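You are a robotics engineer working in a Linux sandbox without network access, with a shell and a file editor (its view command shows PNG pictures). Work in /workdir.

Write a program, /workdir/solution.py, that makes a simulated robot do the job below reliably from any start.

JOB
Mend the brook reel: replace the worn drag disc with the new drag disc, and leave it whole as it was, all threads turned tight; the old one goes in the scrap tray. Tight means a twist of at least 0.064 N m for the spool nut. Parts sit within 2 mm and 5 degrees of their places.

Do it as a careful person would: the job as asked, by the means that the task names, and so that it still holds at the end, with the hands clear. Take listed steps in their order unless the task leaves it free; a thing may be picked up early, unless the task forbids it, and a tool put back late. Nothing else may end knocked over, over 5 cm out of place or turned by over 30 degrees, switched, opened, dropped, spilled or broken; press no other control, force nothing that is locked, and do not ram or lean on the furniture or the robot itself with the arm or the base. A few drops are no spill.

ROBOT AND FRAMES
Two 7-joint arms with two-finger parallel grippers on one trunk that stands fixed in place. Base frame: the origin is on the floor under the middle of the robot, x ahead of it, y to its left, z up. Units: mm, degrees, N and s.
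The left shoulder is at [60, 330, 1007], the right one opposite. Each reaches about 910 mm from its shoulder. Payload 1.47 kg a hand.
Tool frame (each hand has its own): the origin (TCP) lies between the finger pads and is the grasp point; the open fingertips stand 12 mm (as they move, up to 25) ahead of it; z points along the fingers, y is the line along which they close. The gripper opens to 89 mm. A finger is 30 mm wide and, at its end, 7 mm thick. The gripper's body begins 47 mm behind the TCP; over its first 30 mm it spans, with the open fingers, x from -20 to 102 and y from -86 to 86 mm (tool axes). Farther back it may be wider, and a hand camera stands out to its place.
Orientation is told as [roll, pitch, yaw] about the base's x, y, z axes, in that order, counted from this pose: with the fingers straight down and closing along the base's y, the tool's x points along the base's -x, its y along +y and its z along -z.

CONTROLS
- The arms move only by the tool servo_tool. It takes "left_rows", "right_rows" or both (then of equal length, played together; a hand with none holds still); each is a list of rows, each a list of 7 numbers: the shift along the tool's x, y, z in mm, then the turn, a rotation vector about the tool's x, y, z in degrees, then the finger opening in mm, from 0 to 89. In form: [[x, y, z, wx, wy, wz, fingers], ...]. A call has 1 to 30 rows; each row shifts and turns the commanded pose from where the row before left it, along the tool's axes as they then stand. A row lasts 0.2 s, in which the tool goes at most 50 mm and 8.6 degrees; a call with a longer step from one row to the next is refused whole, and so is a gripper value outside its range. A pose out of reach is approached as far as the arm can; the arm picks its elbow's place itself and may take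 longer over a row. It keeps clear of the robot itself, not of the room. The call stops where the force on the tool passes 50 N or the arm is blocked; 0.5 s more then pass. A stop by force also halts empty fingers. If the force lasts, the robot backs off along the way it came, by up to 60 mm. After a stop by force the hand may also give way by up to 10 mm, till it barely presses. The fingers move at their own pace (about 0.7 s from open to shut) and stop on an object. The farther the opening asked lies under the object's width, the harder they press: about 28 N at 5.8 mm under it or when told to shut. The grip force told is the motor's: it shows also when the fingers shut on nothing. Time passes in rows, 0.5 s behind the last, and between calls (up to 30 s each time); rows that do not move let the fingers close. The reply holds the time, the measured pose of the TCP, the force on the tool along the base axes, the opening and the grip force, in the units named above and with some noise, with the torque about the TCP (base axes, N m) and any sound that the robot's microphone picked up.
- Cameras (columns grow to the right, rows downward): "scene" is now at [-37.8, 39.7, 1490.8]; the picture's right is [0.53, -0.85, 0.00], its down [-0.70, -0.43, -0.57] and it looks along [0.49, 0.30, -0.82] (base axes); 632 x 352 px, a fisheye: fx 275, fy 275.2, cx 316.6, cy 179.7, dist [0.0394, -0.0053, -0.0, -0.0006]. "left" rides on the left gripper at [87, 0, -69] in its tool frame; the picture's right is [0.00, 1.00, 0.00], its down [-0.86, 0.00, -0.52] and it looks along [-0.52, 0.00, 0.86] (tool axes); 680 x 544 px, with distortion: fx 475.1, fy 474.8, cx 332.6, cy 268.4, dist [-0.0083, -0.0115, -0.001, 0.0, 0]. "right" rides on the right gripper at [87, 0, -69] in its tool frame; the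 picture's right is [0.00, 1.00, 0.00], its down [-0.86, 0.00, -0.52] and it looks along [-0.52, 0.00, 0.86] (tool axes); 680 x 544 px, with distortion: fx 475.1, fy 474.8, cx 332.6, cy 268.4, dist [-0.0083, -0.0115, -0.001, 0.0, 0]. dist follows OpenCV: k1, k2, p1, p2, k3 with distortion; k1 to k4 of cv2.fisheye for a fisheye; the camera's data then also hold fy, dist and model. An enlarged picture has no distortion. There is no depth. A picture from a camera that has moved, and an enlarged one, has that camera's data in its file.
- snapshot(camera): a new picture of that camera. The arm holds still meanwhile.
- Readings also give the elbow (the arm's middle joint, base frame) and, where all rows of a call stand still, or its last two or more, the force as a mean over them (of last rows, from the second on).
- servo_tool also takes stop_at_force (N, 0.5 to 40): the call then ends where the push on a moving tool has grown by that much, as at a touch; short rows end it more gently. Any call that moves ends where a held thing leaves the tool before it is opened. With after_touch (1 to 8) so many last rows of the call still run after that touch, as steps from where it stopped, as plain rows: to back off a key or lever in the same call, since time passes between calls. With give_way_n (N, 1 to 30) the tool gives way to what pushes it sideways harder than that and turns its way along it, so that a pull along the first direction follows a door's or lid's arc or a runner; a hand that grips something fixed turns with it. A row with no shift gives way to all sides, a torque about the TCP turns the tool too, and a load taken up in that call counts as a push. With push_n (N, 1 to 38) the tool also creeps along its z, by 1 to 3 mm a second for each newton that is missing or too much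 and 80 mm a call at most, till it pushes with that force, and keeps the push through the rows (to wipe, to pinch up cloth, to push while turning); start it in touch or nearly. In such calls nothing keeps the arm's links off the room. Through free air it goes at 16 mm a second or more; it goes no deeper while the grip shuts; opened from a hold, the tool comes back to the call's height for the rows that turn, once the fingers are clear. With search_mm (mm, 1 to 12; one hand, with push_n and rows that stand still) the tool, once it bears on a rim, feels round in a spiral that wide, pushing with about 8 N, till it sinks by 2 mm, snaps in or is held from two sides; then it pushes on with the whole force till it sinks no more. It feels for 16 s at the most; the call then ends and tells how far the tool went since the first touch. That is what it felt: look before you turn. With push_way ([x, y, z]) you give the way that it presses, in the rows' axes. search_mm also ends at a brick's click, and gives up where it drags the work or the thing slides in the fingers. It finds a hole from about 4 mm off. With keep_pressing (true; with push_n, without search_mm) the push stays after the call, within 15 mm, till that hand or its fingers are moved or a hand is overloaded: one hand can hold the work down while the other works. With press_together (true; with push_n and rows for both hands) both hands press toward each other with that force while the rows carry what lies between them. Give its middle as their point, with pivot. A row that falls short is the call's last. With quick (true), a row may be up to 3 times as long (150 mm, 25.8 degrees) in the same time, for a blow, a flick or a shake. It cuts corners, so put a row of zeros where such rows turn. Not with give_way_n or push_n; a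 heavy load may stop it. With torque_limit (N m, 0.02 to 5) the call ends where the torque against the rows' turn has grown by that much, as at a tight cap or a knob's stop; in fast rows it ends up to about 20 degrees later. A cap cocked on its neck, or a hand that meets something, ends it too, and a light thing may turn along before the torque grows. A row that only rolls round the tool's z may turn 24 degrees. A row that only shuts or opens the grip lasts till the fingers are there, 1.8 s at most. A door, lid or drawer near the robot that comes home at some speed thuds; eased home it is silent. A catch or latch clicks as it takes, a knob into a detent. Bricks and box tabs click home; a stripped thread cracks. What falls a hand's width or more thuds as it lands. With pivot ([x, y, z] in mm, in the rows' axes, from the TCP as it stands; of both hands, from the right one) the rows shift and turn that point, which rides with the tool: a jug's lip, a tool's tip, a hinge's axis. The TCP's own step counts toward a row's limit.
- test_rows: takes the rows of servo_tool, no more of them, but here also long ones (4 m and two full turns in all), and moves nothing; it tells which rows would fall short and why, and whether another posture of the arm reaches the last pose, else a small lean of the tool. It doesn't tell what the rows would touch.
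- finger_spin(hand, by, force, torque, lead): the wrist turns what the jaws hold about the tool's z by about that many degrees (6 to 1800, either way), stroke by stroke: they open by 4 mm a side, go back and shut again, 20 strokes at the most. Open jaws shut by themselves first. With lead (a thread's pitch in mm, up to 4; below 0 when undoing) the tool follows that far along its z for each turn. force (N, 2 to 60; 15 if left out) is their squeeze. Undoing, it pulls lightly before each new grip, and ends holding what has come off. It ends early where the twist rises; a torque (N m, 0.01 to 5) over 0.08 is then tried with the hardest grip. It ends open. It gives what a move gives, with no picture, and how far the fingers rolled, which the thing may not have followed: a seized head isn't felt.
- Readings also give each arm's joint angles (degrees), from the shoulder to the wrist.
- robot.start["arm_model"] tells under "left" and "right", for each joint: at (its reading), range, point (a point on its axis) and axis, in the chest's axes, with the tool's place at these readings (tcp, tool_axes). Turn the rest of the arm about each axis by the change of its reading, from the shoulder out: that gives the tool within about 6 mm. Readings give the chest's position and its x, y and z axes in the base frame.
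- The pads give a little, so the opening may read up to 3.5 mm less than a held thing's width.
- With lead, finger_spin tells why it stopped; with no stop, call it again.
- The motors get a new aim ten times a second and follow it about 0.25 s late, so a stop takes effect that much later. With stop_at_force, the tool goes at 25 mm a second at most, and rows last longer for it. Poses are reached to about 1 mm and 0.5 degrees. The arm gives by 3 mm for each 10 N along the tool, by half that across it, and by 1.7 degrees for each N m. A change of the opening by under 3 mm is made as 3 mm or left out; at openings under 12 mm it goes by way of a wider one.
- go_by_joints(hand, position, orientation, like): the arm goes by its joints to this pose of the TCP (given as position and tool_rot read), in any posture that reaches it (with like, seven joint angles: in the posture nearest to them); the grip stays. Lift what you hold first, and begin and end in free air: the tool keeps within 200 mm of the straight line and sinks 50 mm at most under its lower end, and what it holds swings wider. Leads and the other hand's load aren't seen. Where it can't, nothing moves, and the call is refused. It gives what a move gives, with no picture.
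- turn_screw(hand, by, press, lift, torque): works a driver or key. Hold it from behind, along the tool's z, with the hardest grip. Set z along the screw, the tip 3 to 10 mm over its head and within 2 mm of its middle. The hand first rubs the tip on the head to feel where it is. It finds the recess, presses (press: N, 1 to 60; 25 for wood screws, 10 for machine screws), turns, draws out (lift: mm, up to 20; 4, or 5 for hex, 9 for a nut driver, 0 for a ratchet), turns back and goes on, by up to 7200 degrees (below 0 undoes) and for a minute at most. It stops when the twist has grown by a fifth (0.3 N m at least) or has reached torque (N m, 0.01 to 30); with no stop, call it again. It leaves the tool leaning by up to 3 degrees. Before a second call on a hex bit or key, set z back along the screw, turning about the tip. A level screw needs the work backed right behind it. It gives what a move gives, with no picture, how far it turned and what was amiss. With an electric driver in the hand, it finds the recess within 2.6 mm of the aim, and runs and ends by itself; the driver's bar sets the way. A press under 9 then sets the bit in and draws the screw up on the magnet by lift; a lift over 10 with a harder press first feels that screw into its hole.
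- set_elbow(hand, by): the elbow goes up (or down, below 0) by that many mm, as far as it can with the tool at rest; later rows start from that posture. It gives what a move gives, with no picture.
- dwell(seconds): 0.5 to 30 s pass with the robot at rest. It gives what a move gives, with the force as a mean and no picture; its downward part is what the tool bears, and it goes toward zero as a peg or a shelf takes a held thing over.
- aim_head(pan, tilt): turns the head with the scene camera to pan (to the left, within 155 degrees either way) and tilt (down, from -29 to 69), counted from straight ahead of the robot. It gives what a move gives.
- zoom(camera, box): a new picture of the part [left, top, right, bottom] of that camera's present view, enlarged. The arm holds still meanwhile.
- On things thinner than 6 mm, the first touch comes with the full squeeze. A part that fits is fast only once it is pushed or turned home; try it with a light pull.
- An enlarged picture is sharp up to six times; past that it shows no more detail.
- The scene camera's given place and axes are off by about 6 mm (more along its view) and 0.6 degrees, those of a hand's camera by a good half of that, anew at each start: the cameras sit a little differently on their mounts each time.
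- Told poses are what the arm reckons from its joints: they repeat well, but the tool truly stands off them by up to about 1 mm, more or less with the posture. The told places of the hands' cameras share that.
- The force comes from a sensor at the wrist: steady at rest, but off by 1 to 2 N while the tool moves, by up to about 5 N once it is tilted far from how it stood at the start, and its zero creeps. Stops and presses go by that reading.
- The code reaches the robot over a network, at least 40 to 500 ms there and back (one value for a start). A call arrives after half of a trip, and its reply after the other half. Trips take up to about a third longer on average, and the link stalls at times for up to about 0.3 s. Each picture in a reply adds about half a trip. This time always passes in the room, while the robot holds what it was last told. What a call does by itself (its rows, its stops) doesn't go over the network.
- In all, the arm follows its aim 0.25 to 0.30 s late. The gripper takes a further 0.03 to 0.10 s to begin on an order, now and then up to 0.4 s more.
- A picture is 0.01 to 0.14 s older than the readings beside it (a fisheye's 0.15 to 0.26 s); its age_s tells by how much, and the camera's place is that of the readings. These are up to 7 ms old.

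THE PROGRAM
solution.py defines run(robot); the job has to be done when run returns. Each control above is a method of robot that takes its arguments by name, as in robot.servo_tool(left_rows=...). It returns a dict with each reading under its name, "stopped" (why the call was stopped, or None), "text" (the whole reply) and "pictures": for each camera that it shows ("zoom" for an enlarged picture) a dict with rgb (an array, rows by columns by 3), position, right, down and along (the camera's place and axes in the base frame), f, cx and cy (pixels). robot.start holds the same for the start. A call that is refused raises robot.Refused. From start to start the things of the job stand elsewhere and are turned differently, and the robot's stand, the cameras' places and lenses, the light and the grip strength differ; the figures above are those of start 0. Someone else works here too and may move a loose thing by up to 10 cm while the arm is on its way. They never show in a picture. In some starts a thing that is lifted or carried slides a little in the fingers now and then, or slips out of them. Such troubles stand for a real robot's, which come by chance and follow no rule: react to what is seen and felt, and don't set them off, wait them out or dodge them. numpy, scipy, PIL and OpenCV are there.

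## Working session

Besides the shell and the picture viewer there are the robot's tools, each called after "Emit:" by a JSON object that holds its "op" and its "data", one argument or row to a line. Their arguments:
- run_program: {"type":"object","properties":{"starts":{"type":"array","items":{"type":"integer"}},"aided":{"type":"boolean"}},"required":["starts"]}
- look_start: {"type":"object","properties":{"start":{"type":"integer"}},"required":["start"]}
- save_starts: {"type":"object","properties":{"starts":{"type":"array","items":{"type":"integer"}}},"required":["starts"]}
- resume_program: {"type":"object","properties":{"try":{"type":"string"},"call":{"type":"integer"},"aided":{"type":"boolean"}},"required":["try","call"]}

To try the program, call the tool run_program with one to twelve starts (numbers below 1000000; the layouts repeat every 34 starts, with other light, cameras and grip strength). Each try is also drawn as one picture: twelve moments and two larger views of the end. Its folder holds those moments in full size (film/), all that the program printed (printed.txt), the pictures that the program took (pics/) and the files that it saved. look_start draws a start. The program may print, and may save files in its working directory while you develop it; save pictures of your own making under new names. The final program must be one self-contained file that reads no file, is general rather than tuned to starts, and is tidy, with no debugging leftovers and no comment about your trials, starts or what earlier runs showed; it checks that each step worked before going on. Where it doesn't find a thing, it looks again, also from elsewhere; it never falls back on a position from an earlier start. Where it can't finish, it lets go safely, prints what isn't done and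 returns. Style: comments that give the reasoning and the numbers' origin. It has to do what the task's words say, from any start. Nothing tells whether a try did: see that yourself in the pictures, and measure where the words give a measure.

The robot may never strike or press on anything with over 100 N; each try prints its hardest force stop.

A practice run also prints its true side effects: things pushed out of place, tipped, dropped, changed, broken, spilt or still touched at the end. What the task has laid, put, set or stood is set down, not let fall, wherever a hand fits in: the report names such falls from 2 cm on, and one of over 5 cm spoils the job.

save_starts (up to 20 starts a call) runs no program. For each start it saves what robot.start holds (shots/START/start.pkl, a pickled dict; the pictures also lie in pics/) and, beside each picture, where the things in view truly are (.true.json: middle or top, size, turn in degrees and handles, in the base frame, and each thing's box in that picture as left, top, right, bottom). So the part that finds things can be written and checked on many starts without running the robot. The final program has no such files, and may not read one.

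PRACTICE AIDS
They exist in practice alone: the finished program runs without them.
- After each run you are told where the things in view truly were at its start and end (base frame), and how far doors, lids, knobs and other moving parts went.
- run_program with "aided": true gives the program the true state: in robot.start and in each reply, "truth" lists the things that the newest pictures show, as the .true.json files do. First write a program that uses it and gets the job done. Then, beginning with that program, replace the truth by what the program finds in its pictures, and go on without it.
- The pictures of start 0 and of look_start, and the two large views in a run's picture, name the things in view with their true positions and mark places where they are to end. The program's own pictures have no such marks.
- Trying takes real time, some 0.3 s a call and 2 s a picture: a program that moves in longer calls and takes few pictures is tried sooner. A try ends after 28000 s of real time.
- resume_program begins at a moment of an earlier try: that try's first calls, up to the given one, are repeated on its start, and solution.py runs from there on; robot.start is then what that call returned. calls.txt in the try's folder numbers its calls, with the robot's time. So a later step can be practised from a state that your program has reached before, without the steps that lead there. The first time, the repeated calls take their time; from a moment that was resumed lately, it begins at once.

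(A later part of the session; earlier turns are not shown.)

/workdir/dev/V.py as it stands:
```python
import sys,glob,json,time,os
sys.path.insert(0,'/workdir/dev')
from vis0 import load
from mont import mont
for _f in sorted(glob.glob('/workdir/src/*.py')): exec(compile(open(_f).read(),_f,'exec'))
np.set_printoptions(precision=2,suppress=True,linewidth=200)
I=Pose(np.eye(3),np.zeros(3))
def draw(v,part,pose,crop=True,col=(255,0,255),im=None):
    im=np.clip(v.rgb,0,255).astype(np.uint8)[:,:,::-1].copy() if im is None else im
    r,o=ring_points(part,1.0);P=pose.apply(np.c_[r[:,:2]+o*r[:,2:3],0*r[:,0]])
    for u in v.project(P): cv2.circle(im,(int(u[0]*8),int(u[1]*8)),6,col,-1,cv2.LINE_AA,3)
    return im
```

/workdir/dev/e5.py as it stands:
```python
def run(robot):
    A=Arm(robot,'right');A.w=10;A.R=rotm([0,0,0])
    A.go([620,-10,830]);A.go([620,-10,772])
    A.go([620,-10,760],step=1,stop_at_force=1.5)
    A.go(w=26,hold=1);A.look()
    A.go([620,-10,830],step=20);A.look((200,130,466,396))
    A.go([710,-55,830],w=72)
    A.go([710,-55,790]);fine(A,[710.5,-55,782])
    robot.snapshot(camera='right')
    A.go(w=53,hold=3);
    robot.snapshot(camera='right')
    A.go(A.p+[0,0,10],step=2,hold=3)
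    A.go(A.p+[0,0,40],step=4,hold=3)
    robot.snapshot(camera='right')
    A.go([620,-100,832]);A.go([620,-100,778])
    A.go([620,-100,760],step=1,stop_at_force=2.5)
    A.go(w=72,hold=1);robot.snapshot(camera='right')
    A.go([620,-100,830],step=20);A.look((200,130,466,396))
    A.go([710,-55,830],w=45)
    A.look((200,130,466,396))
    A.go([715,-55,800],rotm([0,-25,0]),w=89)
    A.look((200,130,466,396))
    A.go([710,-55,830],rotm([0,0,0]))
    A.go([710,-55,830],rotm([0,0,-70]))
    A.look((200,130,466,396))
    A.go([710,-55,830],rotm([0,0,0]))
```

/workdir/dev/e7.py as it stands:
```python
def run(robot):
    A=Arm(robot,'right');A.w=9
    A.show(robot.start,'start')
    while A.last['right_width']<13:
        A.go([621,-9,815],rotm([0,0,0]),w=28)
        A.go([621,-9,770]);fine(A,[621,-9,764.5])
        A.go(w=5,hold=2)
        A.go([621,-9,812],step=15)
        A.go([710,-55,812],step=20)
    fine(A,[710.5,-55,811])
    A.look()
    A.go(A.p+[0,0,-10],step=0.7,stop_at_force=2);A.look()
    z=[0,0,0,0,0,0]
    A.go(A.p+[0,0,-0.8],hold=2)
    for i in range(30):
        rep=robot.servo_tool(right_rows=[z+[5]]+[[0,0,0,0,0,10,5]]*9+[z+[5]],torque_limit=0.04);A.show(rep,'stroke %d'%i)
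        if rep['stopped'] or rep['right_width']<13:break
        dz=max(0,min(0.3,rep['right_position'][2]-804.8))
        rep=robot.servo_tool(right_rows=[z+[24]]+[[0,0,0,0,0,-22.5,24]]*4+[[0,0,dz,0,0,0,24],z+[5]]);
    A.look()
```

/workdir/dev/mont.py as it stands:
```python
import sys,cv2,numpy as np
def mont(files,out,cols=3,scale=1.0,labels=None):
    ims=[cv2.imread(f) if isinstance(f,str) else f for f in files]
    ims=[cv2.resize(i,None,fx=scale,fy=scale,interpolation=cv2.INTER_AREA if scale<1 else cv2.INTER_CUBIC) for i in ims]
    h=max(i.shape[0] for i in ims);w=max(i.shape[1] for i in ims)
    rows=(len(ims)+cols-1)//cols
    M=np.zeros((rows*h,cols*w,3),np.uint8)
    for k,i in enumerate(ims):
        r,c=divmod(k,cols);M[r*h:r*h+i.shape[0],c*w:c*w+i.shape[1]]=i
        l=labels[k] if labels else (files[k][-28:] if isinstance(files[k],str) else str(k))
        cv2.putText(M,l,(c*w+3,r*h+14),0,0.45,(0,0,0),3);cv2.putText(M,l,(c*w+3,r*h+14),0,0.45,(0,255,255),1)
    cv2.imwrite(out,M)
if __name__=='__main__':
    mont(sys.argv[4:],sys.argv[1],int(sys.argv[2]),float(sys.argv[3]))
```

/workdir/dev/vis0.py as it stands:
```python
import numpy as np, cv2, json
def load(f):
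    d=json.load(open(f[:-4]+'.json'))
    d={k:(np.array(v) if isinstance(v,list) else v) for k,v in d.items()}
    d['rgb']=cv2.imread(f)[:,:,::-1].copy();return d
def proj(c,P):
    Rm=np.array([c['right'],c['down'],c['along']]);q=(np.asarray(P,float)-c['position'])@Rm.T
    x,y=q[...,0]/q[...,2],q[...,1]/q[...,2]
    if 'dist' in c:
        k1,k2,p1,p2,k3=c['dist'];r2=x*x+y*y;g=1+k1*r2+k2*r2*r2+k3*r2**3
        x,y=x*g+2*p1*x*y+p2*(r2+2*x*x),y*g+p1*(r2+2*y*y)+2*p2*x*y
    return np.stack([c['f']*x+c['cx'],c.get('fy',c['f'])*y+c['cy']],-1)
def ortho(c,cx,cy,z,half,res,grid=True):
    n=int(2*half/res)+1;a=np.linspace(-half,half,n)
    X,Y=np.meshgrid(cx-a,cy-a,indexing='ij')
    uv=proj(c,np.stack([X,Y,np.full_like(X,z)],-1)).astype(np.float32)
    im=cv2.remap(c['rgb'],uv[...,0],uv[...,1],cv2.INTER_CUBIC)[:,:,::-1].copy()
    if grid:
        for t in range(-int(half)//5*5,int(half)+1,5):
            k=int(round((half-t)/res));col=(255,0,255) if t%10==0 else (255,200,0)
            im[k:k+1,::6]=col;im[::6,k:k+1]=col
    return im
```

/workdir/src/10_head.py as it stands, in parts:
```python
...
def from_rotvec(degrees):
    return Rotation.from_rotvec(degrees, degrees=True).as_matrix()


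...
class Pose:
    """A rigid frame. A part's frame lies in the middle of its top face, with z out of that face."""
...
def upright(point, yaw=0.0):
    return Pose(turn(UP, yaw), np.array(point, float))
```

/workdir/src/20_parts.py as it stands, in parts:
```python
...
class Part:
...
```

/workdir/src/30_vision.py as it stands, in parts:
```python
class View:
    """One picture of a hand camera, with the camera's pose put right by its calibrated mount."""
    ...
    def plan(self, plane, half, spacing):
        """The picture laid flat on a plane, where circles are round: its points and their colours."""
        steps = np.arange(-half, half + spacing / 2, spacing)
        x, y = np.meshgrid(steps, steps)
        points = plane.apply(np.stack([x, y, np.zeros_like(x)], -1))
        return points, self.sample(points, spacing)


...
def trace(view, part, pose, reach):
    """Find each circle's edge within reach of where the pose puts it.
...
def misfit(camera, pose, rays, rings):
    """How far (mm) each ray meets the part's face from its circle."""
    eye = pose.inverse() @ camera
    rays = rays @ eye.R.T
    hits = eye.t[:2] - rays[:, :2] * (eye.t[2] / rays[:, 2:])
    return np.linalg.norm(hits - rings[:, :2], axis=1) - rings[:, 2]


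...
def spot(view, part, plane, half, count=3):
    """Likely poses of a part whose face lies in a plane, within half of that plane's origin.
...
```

View /tmp/a.png

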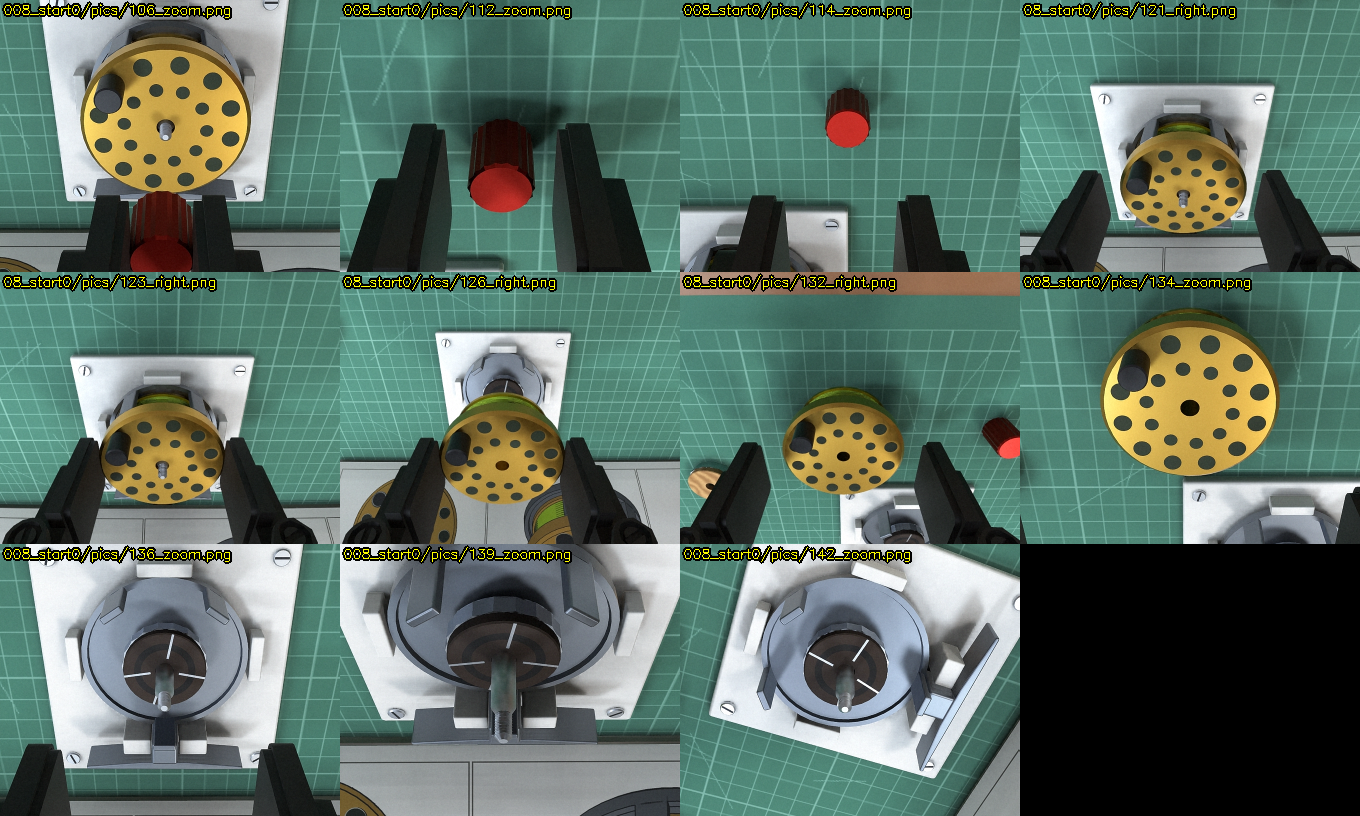

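View /tmp/b.png

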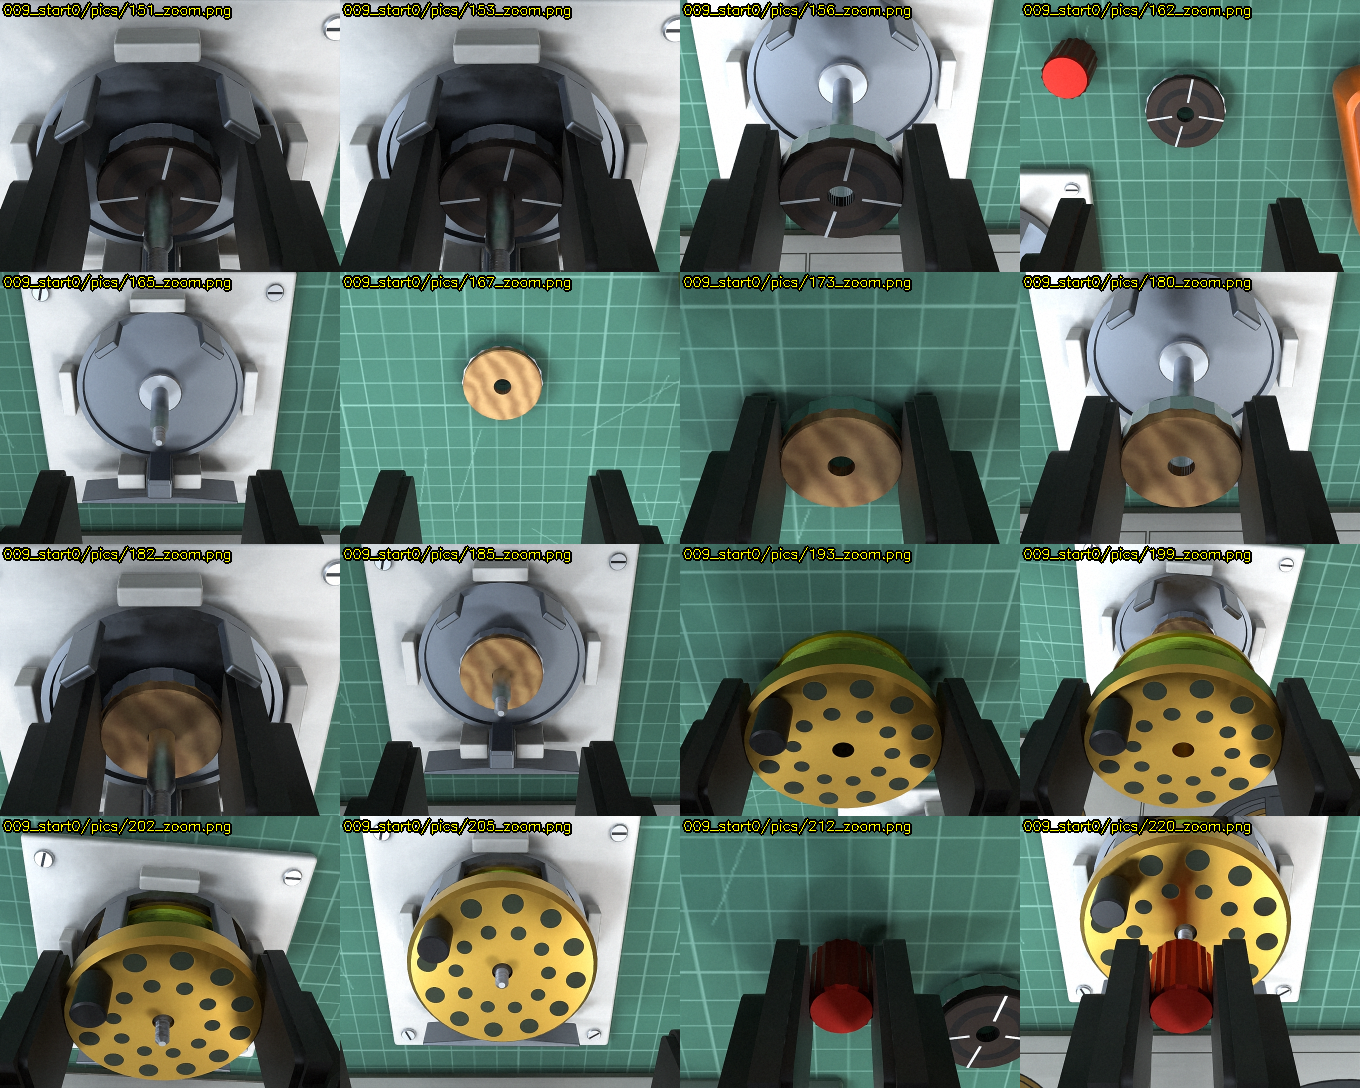

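```bash
cd /workdir; cat > dev/t2.py <<'E'
from V import *
M=Pose(from_rotvec([-0.02,0.07,0.15]),np.array([2.07,1.26,6.26]))
FR=Part('frame',60,8,(1/3,1/3,1/3),np.array([(0,0,27.3,-1),(0,0,28.5,1)]))
def per(v,part,p):
    rays,rings,n=trace(v,part,p,0.7);e=misfit(v.camera,p,rays,rings)
    return [(r,round(float(np.median(e[rings[:,2]==r])),2),round(float(np.median(np.abs(e[rings[:,2]==r]-np.median(e[rings[:,2]==r])))),2),int((rings[:,2]==r).sum())) for r in np.unique(rings[:,2])]
ims=[]
def t(f,part,z,half=120,c=(660,-55)):
    v=View(load('runs/'+f),M);g=spot(v,part,upright((*c,z)),half,1)
    if not g: print(f,'none');return
    p,q=fit([v],part,g[0]);p2,q2=fit([v],part,p,True,True)
    print(f[-12:],part.name,p.t,round(q,2),per(v,part,p),'free',p2.t-p.t,round(p2.tilt,1),round(q2,2));ims.append(draw(v,part,p))
t('008_start0/pics/112_zoom.png',NUT,748);t('008_start0/pics/114_zoom.png',NUT,748);t('009_start0/pics/162_zoom.png',NUT,748);t('009_start0/pics/212_zoom.png',NUT,748)
t('008_start0/pics/136_zoom.png',WORN,750);t('008_start0/pics/139_zoom.png',WORN,750);t('009_start0/pics/162_zoom.png',WORN,738);t('009_start0/pics/153_zoom.png',WORN,750)
t('009_start0/pics/167_zoom.png',NEW,738,60,(662,-185));t('009_start0/pics/173_zoom.png',NEW,738,60,(662,-185));t('009_start0/pics/182_zoom.png',NEW,750);t('009_start0/pics/185_zoom.png',NEW,750)
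for f in('008_start0/pics/136_zoom.png','008_start0/pics/142_zoom.png','009_start0/pics/165_zoom.png','009_start0/pics/185_zoom.png'): t(f,FR,738.5,10,(710,-55))
mont(ims,'/tmp/a.png',4,0.55)
E
python3 dev/t2.py; cat dev/e8.py | head -70; python3 - <<'E'
import json,glob
print(open(glob.glob('/workdir/shots/1/**/*left*.true.json',recursive=True)[0]).read()[:1500])
E
```

```text
112_zoom.png spool nut [620.69 -10.12 748.  ] 0.59 [(np.float64(7.4), -0.13, 0.09, 55)] free [ 0.98  0.03 -1.46] 4.8 0.76
114_zoom.png spool nut [621.1   -9.86 748.  ] 0.71 [(np.float64(7.4), -0.12, 0.05, 58)] free [ 1.12 -0.04 -2.14] 1.3 1.0
162_zoom.png spool nut [621.13  -9.94 748.  ] 0.88 [(np.float64(7.4), -0.13, 0.03, 58)] free [ 1.1  -0.71 -2.66] 0.6 1.0
212_zoom.png spool nut [620.85 -10.04 748.  ] 0.59 [(np.float64(7.4), -0.11, 0.09, 51)] free [ 0.86  0.09 -1.33] 5.0 0.69
136_zoom.png worn drag disc [709.06 -55.68 750.  ] 0.47 [(np.float64(3.2), -0.06, 0.1, 5), (np.float64(14.3), 0.04, 0.15, 86)] free [0.26 0.01 0.3 ] 5.0 0.77
139_zoom.png worn drag disc [707.29 -55.87 750.  ] 0.28 [(np.float64(14.3), -0.09, 0.19, 79)] free [ 2.57 -0.11 -2.39] 0.5 0.45
162_zoom.png worn drag disc [638.47  29.57 738.  ] 0.47 [(np.float64(3.2), -0.19, 0.08, 11), (np.float64(14.3), -0.01, 0.14, 82)] free [ 0.24 -0.05  0.38] 5.2 0.75
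153_zoom.png worn drag disc [689.1  -55.74 750.  ] 0.17 [(np.float64(3.2), 0.03, 0.67, 2), (np.float64(14.3), 0.01, 0.34, 60)] free [-0.35  0.    1.04] 7.8 0.2
167_zoom.png new drag disc [ 662.51 -185.47  738.  ] 0.57 [(np.float64(3.2), -0.03, 0.06, 25), (np.float64(14.0), 0.28, 0.26, 106)] free [-2.34  0.05  3.9 ] 0.3 0.84
173_zoom.png new drag disc [ 662.45 -185.44  738.  ] 0.87 [(np.float64(3.2), -0.02, 0.01, 25), (np.float64(14.0), -0.03, 0.03, 107)] free [-0.2   0.03 -0.17] 1.6 0.77
182_zoom.png new drag disc [709.9  -55.75 750.  ] 0.5 [(np.float64(3.2), 0.07, 0.11, 4), (np.float64(14.0), 0.1, 0.17, 101)] free [ 0.56  0.   -0.46] 1.7 0.66
185_zoom.png new drag disc [710.67 -55.83 750.  ] 0.48 [(np.float64(3.2), 0.04, 0.02, 14), (np.float64(14.0), 0.23, 0.22, 102)] free [-2.11  0.09  3.18] 0.3 0.74
136_zoom.png frame [710.84 -55.76 738.5 ] 0.46 [(np.float64(27.3), 0.07, 0.18, 160), (np.float64(28.5), -0.07, 0.19, 161)] free [-1.34  0.03  0.72] 2.9 0.54
142_zoom.png frame [710.52 -56.49 738.5 ] 0.45 [(np.float64(27.3), 0.05, 0.15, 169), (np.float64(28.5), -0.06, 0.26, 171)] free [ 0.26  0.08 -0.06] 1.3 0.56
165_zoom.png frame [710.46 -55.41 738.5 ] 0.47 [(np.float64(27.3), 0.08, 0.13, 158), (np.float64(28.5), -0.09, 0.23, 157)] free [-1.13  0.05  0.58] 2.7 0.54
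185_zoom.png frame [711.21 -55.74 738.5 ] 0.47 [(np.float64(27.3), 0.08, 0.2, 159), (np.float64(28.5), -0.07, 0.17, 162)] free [-0.93  0.05  0.99] 0.5 0.55
def run(robot):
    A=Arm(robot,'right');A.w=5
    A.show(robot.start,'start')
    z=[0,0,0,0,0,0]
    for i in range(30):
        rep=robot.servo_tool(right_rows=[[0,0,0,0,0,3,5]])
        T=[robot.snapshot(camera='right')['right_torque'][2] if 0 else robot.dwell(seconds=0.5)['right_torque'][2] for k in range(3)]
        ex=[l for l in rep['text'].split('\n') if not l.startswith(('left_','right_','chest','head','time_s','right joints'))]
        print(rep['right_tool_rot'][2],rep['right_torque'][2],T,[truth(rep,n)['yaw'] for n in ('spool nut','reel spool','reel frame')],ex)
{"time_s": 0.0, "things": [{"name": "new drag disc", "centre": [637.0, -114.0, 734.0], "size": [30.0, 30.0, 8.0], "yaw": 142.0, "tilt": 0, "foot_top_z": [730.0, 738.0], "box": [-6, 315, 26, 340]}, {"name": "reel spool", "centre": [710.0, 45.0, 759.0], "size": [59.0, 59.0, 37.0], "yaw": -130.0, "tilt": 0, "foot_top_z": [741.0, 778.0], "box": [135, 366, 188, 416]}, {"name": "spool nut", "centre": [710.0, 45.0, 775.0], "size": [16.0, 16.0, 18.0], "yaw": -90.0, "tilt": 0, "foot_top_z": [766.0, 784.0], "box": [146, 394, 165, 416]}, {"name": "scrap tray", "top": [733.0, 200.0, 734.0], "size": [92.0, 72.0], "yaw": -91.0}, {"name": "exhaust header", "centre": [616.0, -305.0, 745.0], "size": [30.0, 16.0, 29.0], "yaw": -80.0, "tilt": 0, "foot_top_z": [730.0, 759.0]}, {"name": "wind deflector", "centre": [615.0, -384.0, 739.0], "size": [18.0, 26.0, 18.0], "yaw": -104.0, "tilt": 0, "foot_top_z": [730.0, 748.0]}, {"name": "roll cage", "centre": [700.0, -290.0, 753.0], "size": [30.0, 42.0, 45.0], "yaw": -85.0, "tilt": 0, "foot_top_z": [730.0, 775.0]}, {"name":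 "paste tub", "centre": [610.0, 440.0, 746.0], "size": [45.0, 45.0, 32.0], "yaw": -78.0, "tilt": 0, "foot_top_z": [730.0, 762.0], "box": [503, 291, 557, 344]}]}
```

View /tmp/a.png

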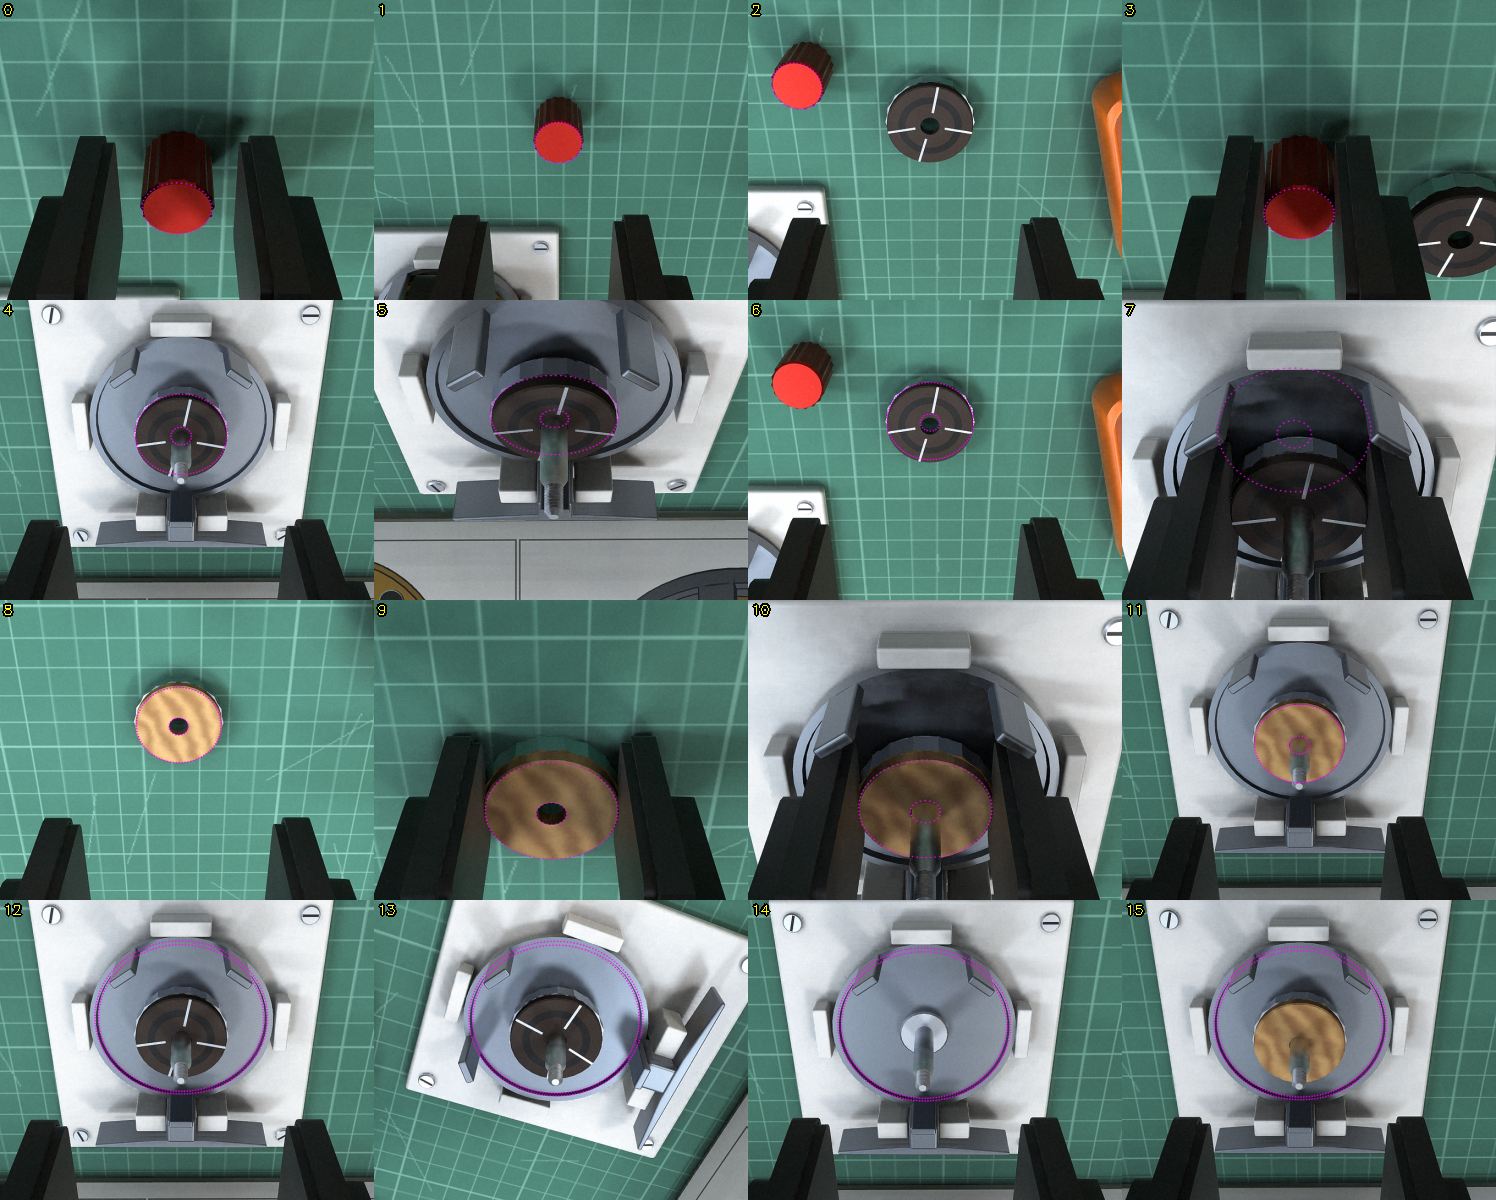

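```bash
cd /workdir; cat > dev/t3.py <<'E'
from V import *
M=Pose(from_rotvec([-0.02,0.07,0.15]),np.array([2.07,1.26,6.26]))
ims=[];L=[]
for f in('007_start0/pics/102_zoom.png','007_start0/pics/104_zoom.png','008_start0/pics/136_zoom.png','008_start0/pics/139_zoom.png','008_start0/pics/142_zoom.png','009_start0/pics/165_zoom.png','009_start0/pics/185_zoom.png','009_start0/pics/205_zoom.png'):
    v=View(load('runs/'+f),M);p,rgb=v.plan(upright((710,-55.7,773)),6,0.04);im=np.nan_to_num(rgb).astype(np.uint8)[:,:,::-1].copy();im[::25,::5]=(255,0,255);im[::5,::25]=(255,0,255);ims.append(im);L.append(f[-12:-9]+str(v.camera.t.round()))
mont(ims,'/tmp/a.png',4,1,L)
E
python3 dev/t3.py; cat dev/e5.py dev/e6.py dev/e7.py | grep -n -i -E "22\.5|rows" | head -30
```

```text
76:        rep=robot.servo_tool(right_rows=[z+[5]]+[[0,0,0,0,0,10,5]]*9+[z+[5]],torque_limit=0.04);A.show(rep,'stroke %d'%i)
79:        rep=robot.servo_tool(right_rows=[z+[24]]+[[0,0,0,0,0,-22.5,24]]*4+[[0,0,dz,0,0,0,24],z+[5]]);
```

View /tmp/a.png

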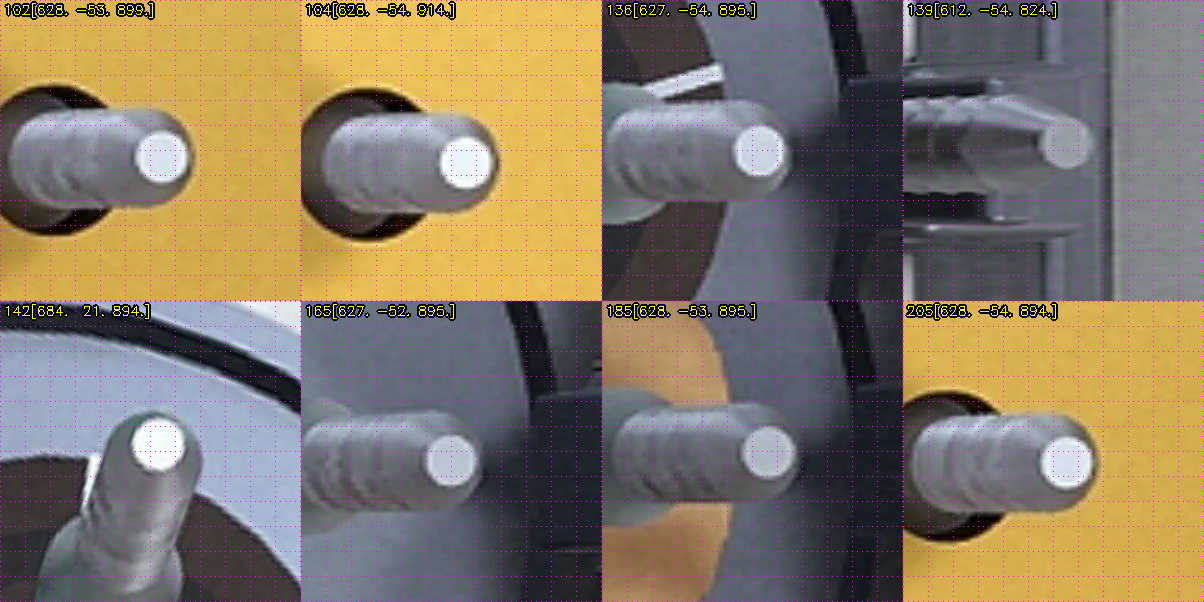

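```bash
cd /workdir; grep -n "22.5" dev/e*.py | cut -c1-260; sed -n 60,85p dev/e7.py | cut -c1-220; tail -30 runs/009_start0/printed.txt | cut -c1-230; python3 - <<'E'
import json,glob,numpy as np
for s in range(34):
    T={}
    for f in glob.glob(f'/workdir/shots/{s}/**/*.true.json',recursive=True):
        for t in json.load(open(f))['things']:
            if 'size' in t: T[t['name']]=t
    if not all(k in T for k in('new drag disc','scrap tray','reel spool')): print(s,'missing',list(T));continue
    d=np.array(T['new drag disc']['centre'][:2]);r=np.array(T['reel spool']['centre'][:2]);t=T['scrap tray'];a=np.radians(t['yaw'])
    q=np.array([[np.cos(a),np.sin(a)],[-np.sin(a),np.cos(a)]])@(d-t['top'][:2])
    gt=np.linalg.norm(np.maximum(np.abs(q)-[50,40],0))-15;gp=np.linalg.norm(np.maximum(np.abs(d-r)-50,0))-15
    W=np.array([60,330*np.sign(r[1])]);O=W*[1,-1];n=np.linalg.norm
    print(s,r,'disc',d,'gap tray %d plate %d'%(gt,gp),'reach W %d O %d'%(n(d-W),n(d-O)),'tray',t['top'][:2],'W %d O %d'%(n(t['top'][:2]-W),n(t['top'][:2]-O)))
E
```

```text
dev/e3.py:9:        rows=[[0,0,0,0,0,22.5,24]]*4+[z+[24]]+[z+[10]]*2+[[0,0,0,0,0,-22.5,10]]*4+[z+[10]]*2
dev/e4.py:5:        rows=[[0,0,0,0,0,22.5,24]]*4+[z+[24]]+[z+[10]]*2+[[0,0,0,0,0,-22.5,10]]*4+[z+[10]]*2
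dev/e7.py:19:        rep=robot.servo_tool(right_rows=[z+[24]]+[[0,0,0,0,0,-22.5,24]]*4+[[0,0,dz,0,0,0,24],z+[5]]);
go [710.2 -55.5 767.1] -> [710.2, -55.5, 767.1] [0.0, 0.4, 0.0] F [-0.1, 0.2, 0.2] T [-0.02, 0.0, 0.0] w 36.7 0.0 t 239.7 []
go [710. -55. 830.] -> [710.0, -54.6, 830.1] [0.0, 0.4, 0.0] F [0.1, 0.3, 0.2] T [-0.03, 0.01, 0.01] w 36.7 0.1 t 241.8 []
go [620. -98. 830.] -> [619.0, -97.7, 829.8] [0.1, 0.3, -0.1] F [0.2, 0.2, 0.2] T [-0.03, 0.04, 0.01] w 71.5 0.0 t 243.2 []
go [620. -98. 770.] -> [618.8, -98.0, 769.0] [0.1, 0.3, -0.1] F [-0.3, 0.1, -0.3] T [-0.03, -0.03, 0.01] w 71.5 0.2 t 244.3 []
fine [620. -98. 761.] -> [620.2, -98.0, 761.2] [0.1, 0.2, -0.1] F [-0.2, 0.2, 0.2] T [-0.03, -0.01, 0.01] w 71.5 0.1 t 246.7 []
go [620.6 -98.6 760.9] -> [620.2, -98.3, 760.2] [0.2, 0.2, -0.1] F [0.2, 0.2, 0.4] T [-0.01, 0.02, 0.0] w 59.5 27.1 t 248.6 []
       reel spool 620 -98 749 -132 0
go [620. -98. 809.] -> [618.9, -98.3, 808.3] [0.1, 0.2, -0.1] F [0.0, 0.1, -0.6] T [-0.01, 0.01, 0.01] w 59.5 27.1 t 250.1 []
       reel spool 619 -98 797 -132 0
go [710. -55. 809.] -> [709.9, -55.0, 809.4] [0.0, -0.2, 4.8] F [0.0, 0.5, -0.4] T [-0.08, -0.01, 0.01] w 59.5 27.3 t 251.7 []
       reel spool 710 -55 798 -127 0
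fine [710. -55. 807.] -> [710.4, -54.5, 806.6] [0.0, -0.2, 4.8] F [-0.1, 0.3, -0.3] T [-0.04, 0.0, 0.01] w 59.5 27.5 t 254.1 []
       reel spool 710 -54 795 -127 0
go [710. -55. 768.] -> [710.1, -54.7, 771.2] [0.0, -0.3, 4.8] F [0.2, 0.2, 0.3] T [-0.01, -0.01, 0.0] w 59.5 27.5 t 260.0 ['stopped in row 26 (right hand): the force on the tool changed by as much as']
       new drag disc 710 -55 746 69 0; reel spool 710 -54 759 -127 0; reel frame 717 -55 754 -91 0
go [710.1 -54.7 771.2] -> [710.1, -54.7, 771.2] [0.0, -0.2, 4.8] F [-0.1, 0.2, 0.2] T [-0.02, -0.02, 0.0] w 70.3 0.0 t 261.3 []
       reel spool 710 -54 759 -128 0
go [710. -55. 830.] -> [710.2, -54.7, 829.2] [0.2, 0.1, 0.3] F [0.0, 0.4, 0.0] T [-0.06, 0.0, 0.01] w 70.3 0.0 t 263.1 []
go [621.  -9. 830.] -> [620.4, -9.5, 829.7] [0.1, 0.1, 0.2] F [-0.6, 0.2, 0.1] T [-0.03, -0.07, 0.0] w 28.1 0.0 t 264.5 []
go [621.  -9. 770.] -> [620.9, -9.1, 769.7] [0.1, 0.2, 0.3] F [-0.2, 0.0, -0.2] T [-0.01, 0.0, 0.01] w 28.1 0.1 t 265.6 []
fine [621.   -9.  764.5] -> [620.5, -9.7, 764.5] [0.2, 0.1, 0.3] F [-0.2, 0.2, 0.3] T [-0.02, -0.01, 0.01] w 28.1 0.1 t 267.9 []
go [620.8  -9.3 765. ] -> [620.6, -9.6, 764.6] [0.2, 0.1, 0.3] F [-0.3, 0.2, 0.3] T [-0.02, -0.04, 0.01] w 15.6 18.0 t 269.5 []
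go [621.  -9. 812.] -> [621.0, -9.6, 811.7] [0.2, 0.2, 0.2] F [0.1, 0.1, 0.0] T [-0.01, 0.01, 0.0] w 15.6 17.7 t 271.0 []
       spool nut 621 -9 786 -90 0
go [710. -55. 812.] -> [709.4, -55.6, 811.0] [0.2, 0.2, 0.2] F [-0.2, 0.3, -0.4] T [-0.04, -0.03, 0.01] w 15.6 18.0 t 272.9 []
       spool nut 710 -55 785 -90 0
go [710. -55. 812.] -> [709.2, -55.4, 811.6] [0.2, 0.1, 0.3] F [0.1, 0.2, -0.1] T [-0.03, 0.02, 0.01] w 15.6 18.4 t 273.7 []
       spool nut 710 -55 786 -90 0
fine [710. -55. 811.] -> [710.6, -55.7, 811.4] [0.2, 0.1, 0.2] F [-0.2, 0.3, 0.1] T [-0.05, -0.02, 0.0] w 15.6 18.1 t 276.0 []
       spool nut 711 -55 786 -90 0Traceback (most recent call last):
  File "<stdin>", line 9, in <module>
KeyError: 'top'
```

```bash
cd /workdir; cat dev/e7.py | cut -c1-200; cat > dev/layouts.py <<'E'
import json,glob,numpy as np
def layout(s):
    T={}
    for f in glob.glob(f'/workdir/shots/{s}/**/*.true.json',recursive=True):
        for t in json.load(open(f))['things']:
            if 'size' in t and (t['name']!='scrap tray' or 'top' in t or 'scrap tray' not in T): T[t['name']]=t
    return T
if __name__=='__main__':
  for s in range(34):
    T=layout(s)
    if not all(k in T for k in('new drag disc','scrap tray','reel spool')): print(s,'missing',[k for k in('new drag disc','scrap tray','reel spool') if k not in T]);continue
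    d=np.array(T['new drag disc']['centre'][:2]);r=np.array(T['reel spool']['centre'][:2]);t=T['scrap tray'];a=np.radians(t['yaw']);c=np.array((t.get('top') or t['centre'])[:2])
    q=np.array([[np.cos(a),np.sin(a)],[-np.sin(a),np.cos(a)]])@(d-c)
    gt=np.linalg.norm(np.maximum(np.abs(q)-[50,40],0))-15;gp=np.linalg.norm(np.maximum(np.abs(d-r)-50,0))-15
    W=np.array([60,330*np.sign(r[1])]);O=W*[1,-1];n=np.linalg.norm
    print(s,int(r[1]),'disc',d.astype(int),'gaps %d %d'%(gt,gp),'W %d O %d'%(n(d-W),n(d-O)),'tray',c.astype(int),'W %d O %d'%(n(c-W),n(c-O)))
E
python3 dev/layouts.py
```

```text
def run(robot):
    A=Arm(robot,'right');A.w=9
    A.show(robot.start,'start')
    while A.last['right_width']<13:
        A.go([621,-9,815],rotm([0,0,0]),w=28)
        A.go([621,-9,770]);fine(A,[621,-9,764.5])
        A.go(w=5,hold=2)
        A.go([621,-9,812],step=15)
        A.go([710,-55,812],step=20)
    fine(A,[710.5,-55,811])
    A.look()
    A.go(A.p+[0,0,-10],step=0.7,stop_at_force=2);A.look()
    z=[0,0,0,0,0,0]
    A.go(A.p+[0,0,-0.8],hold=2)
    for i in range(30):
        rep=robot.servo_tool(right_rows=[z+[5]]+[[0,0,0,0,0,10,5]]*9+[z+[5]],torque_limit=0.04);A.show(rep,'stroke %d'%i)
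        if rep['stopped'] or rep['right_width']<13:break
        dz=max(0,min(0.3,rep['right_position'][2]-804.8))
        rep=robot.servo_tool(right_rows=[z+[24]]+[[0,0,0,0,0,-22.5,24]]*4+[[0,0,dz,0,0,0,24],z+[5]]);
    A.look()
0 -55 disc [ 662 -185] gaps 253 65 W 619 O 792 tray [649 141] W 754 O 618
1 45 disc [ 637 -114] gaps 255 96 W 728 O 616 tray [733 200] W 685 O 856
2 45 disc [ 638 -170] gaps 339 151 W 764 O 599 tray [607 247] W 553 O 795
3 -55 disc [ 555 -106] gaps 236 90 W 543 O 659 tray [694 175] W 810 O 652
4 95 disc [ 701 -160] gaps 388 190 W 806 O 663 tray [618 296] W 559 O 838
5 45 disc [ 710 -101] gaps 219 81 W 779 O 689 tray [623 172] W 584 O 754
6 95 disc [ 609 -102] gaps 318 140 W 698 O 594 tray [623 294] W 564 O 840
7 -55 disc [680  34] gaps 21 24 W 718 O 687 tray [589  69] W 662 O 589
8 -55 disc [724 105] gaps 77 95 W 793 O 701 tray [589 103] W 683 O 575
9 45 disc [ 598 -115] gaps 226 111 W 698 O 579 tray [611 190] W 568 O 757
10 45 disc [627 170] gaps 204 66 W 589 O 755 tray [662 -88] W 732 O 648
11 -55 disc [ 599 -163] gaps 236 69 W 564 O 730 tray [626 146] W 739 O 595
12 95 disc [743 -43] gaps 298 73 W 778 O 740 tray [662 316] W 602 O 883
13 95 disc [739 272] gaps 65 112 W 681 O 907 tray [603 260] W 547 O 801
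14 95 disc [796 181] gaps 82 35 W 750 O 896 tray [648 231] W 596 O 812
15 -55 disc [ 713 -186] gaps 232 66 W 668 O 832 tray [666 108] W 747 O 645
16 45 disc [ 701 -182] gaps 369 162 W 820 O 657 tray [680 254] W 624 O 851
17 -55 disc [ 710 -136] gaps 223 16 W 678 O 799 tray [676 154] W 783 O 640
18 145 disc [637  18] gaps 252 65 W 655 O 673 tray [682 344] W 622 O 917
19 45 disc [ 739 -162] gaps 278 142 W 838 O 699 tray [699 193] W 653 O 825
20 -55 disc [ 733 -207] gaps 217 87 W 684 O 860 tray [630  71] W 696 O 626
21 -55 disc [ 742 -214] gaps 279 94 W 691 O 872 tray [688 135] W 781 O 657
22 -55 disc [ 725 -209] gaps 279 89 W 675 O 856 tray [627 130] W 730 O 601
23 45 disc [ 699 -146] gaps 225 126 W 796 O 664 tray [597 132] W 572 O 708
24 95 disc [711 193] gaps 77 33 W 665 O 835 tray [612 286] W 553 O 827
25 -55 disc [ 691 -166] gaps 256 46 W 651 O 802 tray [664 167] W 782 O 625
26 145 disc [754 229] gaps 189 19 W 701 O 891 tray [625  -6] W 657 O 651
27 145 disc [642  40] gaps 201 42 W 650 O 689 tray [643 313] W 583 O 867
28 -55 disc [ 714 -214] gaps 328 94 W 664 O 850 tray [699 193] W 825 O 653
29 45 disc [ 706 -131] gaps 222 111 W 793 O 675 tray [647 158] W 611 O 763
30 -55 disc [ 648 -157] gaps 188 38 W 612 O 763 tray [597  96] W 685 O 585
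31 45 disc [ 705 -155] gaps 282 135 W 807 O 668 tray [727 202] W 679 O 853
32 95 disc [749   0] gaps 268 30 W 763 O 763 tray [629 318] W 569 O 862
33 -155 disc [ 604 -104] gaps 106 41 W 589 O 695 tray [652  61] W 709 O 650
```

```bash
cd /workdir; python3 - <<'E'
import pickle,json
d=pickle.load(open('shots/1/start.pkl','rb'))
for k,v in d.items():
    if k not in('pictures','arm_model','text'): print(k,v)
print({k:(v if k!='rgb' else v.shape) for k,v in d['pictures']['left'].items()})
print([ (j['range']) for j in d['arm_model']['left']['joints']] if 'joints' in d['arm_model']['left'] else d['arm_model']['left'])
print(open('runs/013_start1/pics/012_zoom.json').read())
import numpy as np
print({tuple(pickle.load(open(f'shots/{s}/start.pkl','rb'))['chest position']) for s in range(34)})
E
```

```text
stopped None
time_s 0.0
left_position [396.6, 238.0, 1066.7]
left_tool_rot [0.0, 0.0, -0.1]
left_contact_force [0.0, 0.0, 0.0]
left_torque [0.0, 0.0, 0.0]
left_width 88.8
left_grasp_force 0.1
left_joint angles [35.8, -26.6, -16.1, 124.8, -7.3, 80.9, -157.5]
left_elbow [-1.0, 391.8, 1292.0]
right_position [423.7, -184.4, 1047.3]
right_tool_rot [-0.2, 0.0, 0.0]
right_contact_force [0.0, 0.0, 0.0]
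right_torque [0.0, 0.0, 0.0]
right_width 88.8
right_grasp_force 0.1
right_joint angles [82.9, -28.5, -49.0, 120.0, -21.6, 80.4, -138.6]
right_elbow [86.1, -444.0, 1281.1]
chest position [-0.0, -0.1, 1006.9]
chest axes [[1.0, -0.0002, 0.0], [0.0002, 1.0, 0.0], [0.0, 0.0, 1.0]]
head pan, tilt [16.1, 55.9]
{'position': array([ 309.7,  237.6, 1135.7]), 'right': array([ 0.0015,  1.    , -0.0022]), 'down': array([ 8.554e-01, -1.000e-04,  5.181e-01]), 'along': array([ 0.5181, -0.0028, -0.8554]), 'f': 475.1, 'cx': 332.6, 'cy': 268.4, 'fy': 474.8, 'dist': array([-0.0083, -0.0115, -0.001 ,  0.    ,  0.    ]), 'model': 'radial', 'age_s': 0.036, 'rgb': (544, 680, 3)}
{'at': [35.81, -26.55, -16.08, 124.82, -7.25, 80.89, -157.54], 'range': [[-175.0, 175.0], [-116.0, 118.0], [-175.0, 175.0], [-3.0, 181.0], [-175.0, 175.0], [-95.0, 178.0], [-175.0, 175.0]], 'point': [[60.0, 330.0, 0.0], [60.0, 330.0, 0.0], [-46.2, 406.6, 262.1], [-1.1, 392.0, 284.6], [326.3, 267.0, 306.4], [326.3, 267.0, 306.4], [396.5, 237.9, 209.4]], 'axis': [[0.0, 0.0, -1.0], [0.5852, 0.8109, 0.0], [0.3625, -0.2616, -0.8945], [0.3613, 0.9242, -0.1239], [-0.9123, 0.3778, 0.1582], [0.3828, 0.9238, 0.0008], [-0.0004, -0.0007, 1.0]], 'slides': [False, False, False, False, False, False, False], 'tcp': [396.6, 238.0, 59.6], 'tool_axes': [[-1.0, 0.0008, -0.0004], [0.0008, 1.0, 0.0007], [0.0004, 0.0007, -1.0]]}
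{"position": [623.5, 45.2, 920.6], "right": [0.0009, 1.0, -0.0031], "down": [0.8553, 0.0009, 0.5181], "along": [0.5181, -0.0031, -0.8553], "f": 1300.7, "cx": 347.0, "cy": 317.3, "age_s": 0.036}
{(-0.1, 0.1, 1007.0), (0.1, 0.1, 1007.1), (0.0, 0.2, 1007.0), (-0.0, -0.1, 1007.0), (-0.0, 0.2, 1007.1), (-0.2, -0.1, 1007.0), (0.0, -0.1, 1007.1), (-0.1, 0.1, 1006.9), (-0.1, -0.2, 1006.9), (0.0, -0.1, 1007.2), (-0.1, -0.1, 1007.1), (0.1, 0.2, 1007.0), (-0.0, -0.1, 1006.8), (0.1, -0.1, 1007.0), (0.1, -0.1, 1007.1), (0.0, 0.2, 1006.9), (-0.0, -0.1, 1006.9), (0.0, -0.0, 1007.1), (-0.1, -0.1, 1006.9), (0.1, 0.2, 1006.9), (0.2, 0.0, 1007.0), (-0.2, -0.0, 1007.1), (0.0, -0.0, 1006.9), (-0.1, 0.0, 1007.0), (0.2, -0.1, 1006.9), (0.0, 0.1, 1007.0), (0.0, 0.1, 1007.2), (0.1, 0.1, 1007.0), (0.3, -0.0, 1007.1)}
```

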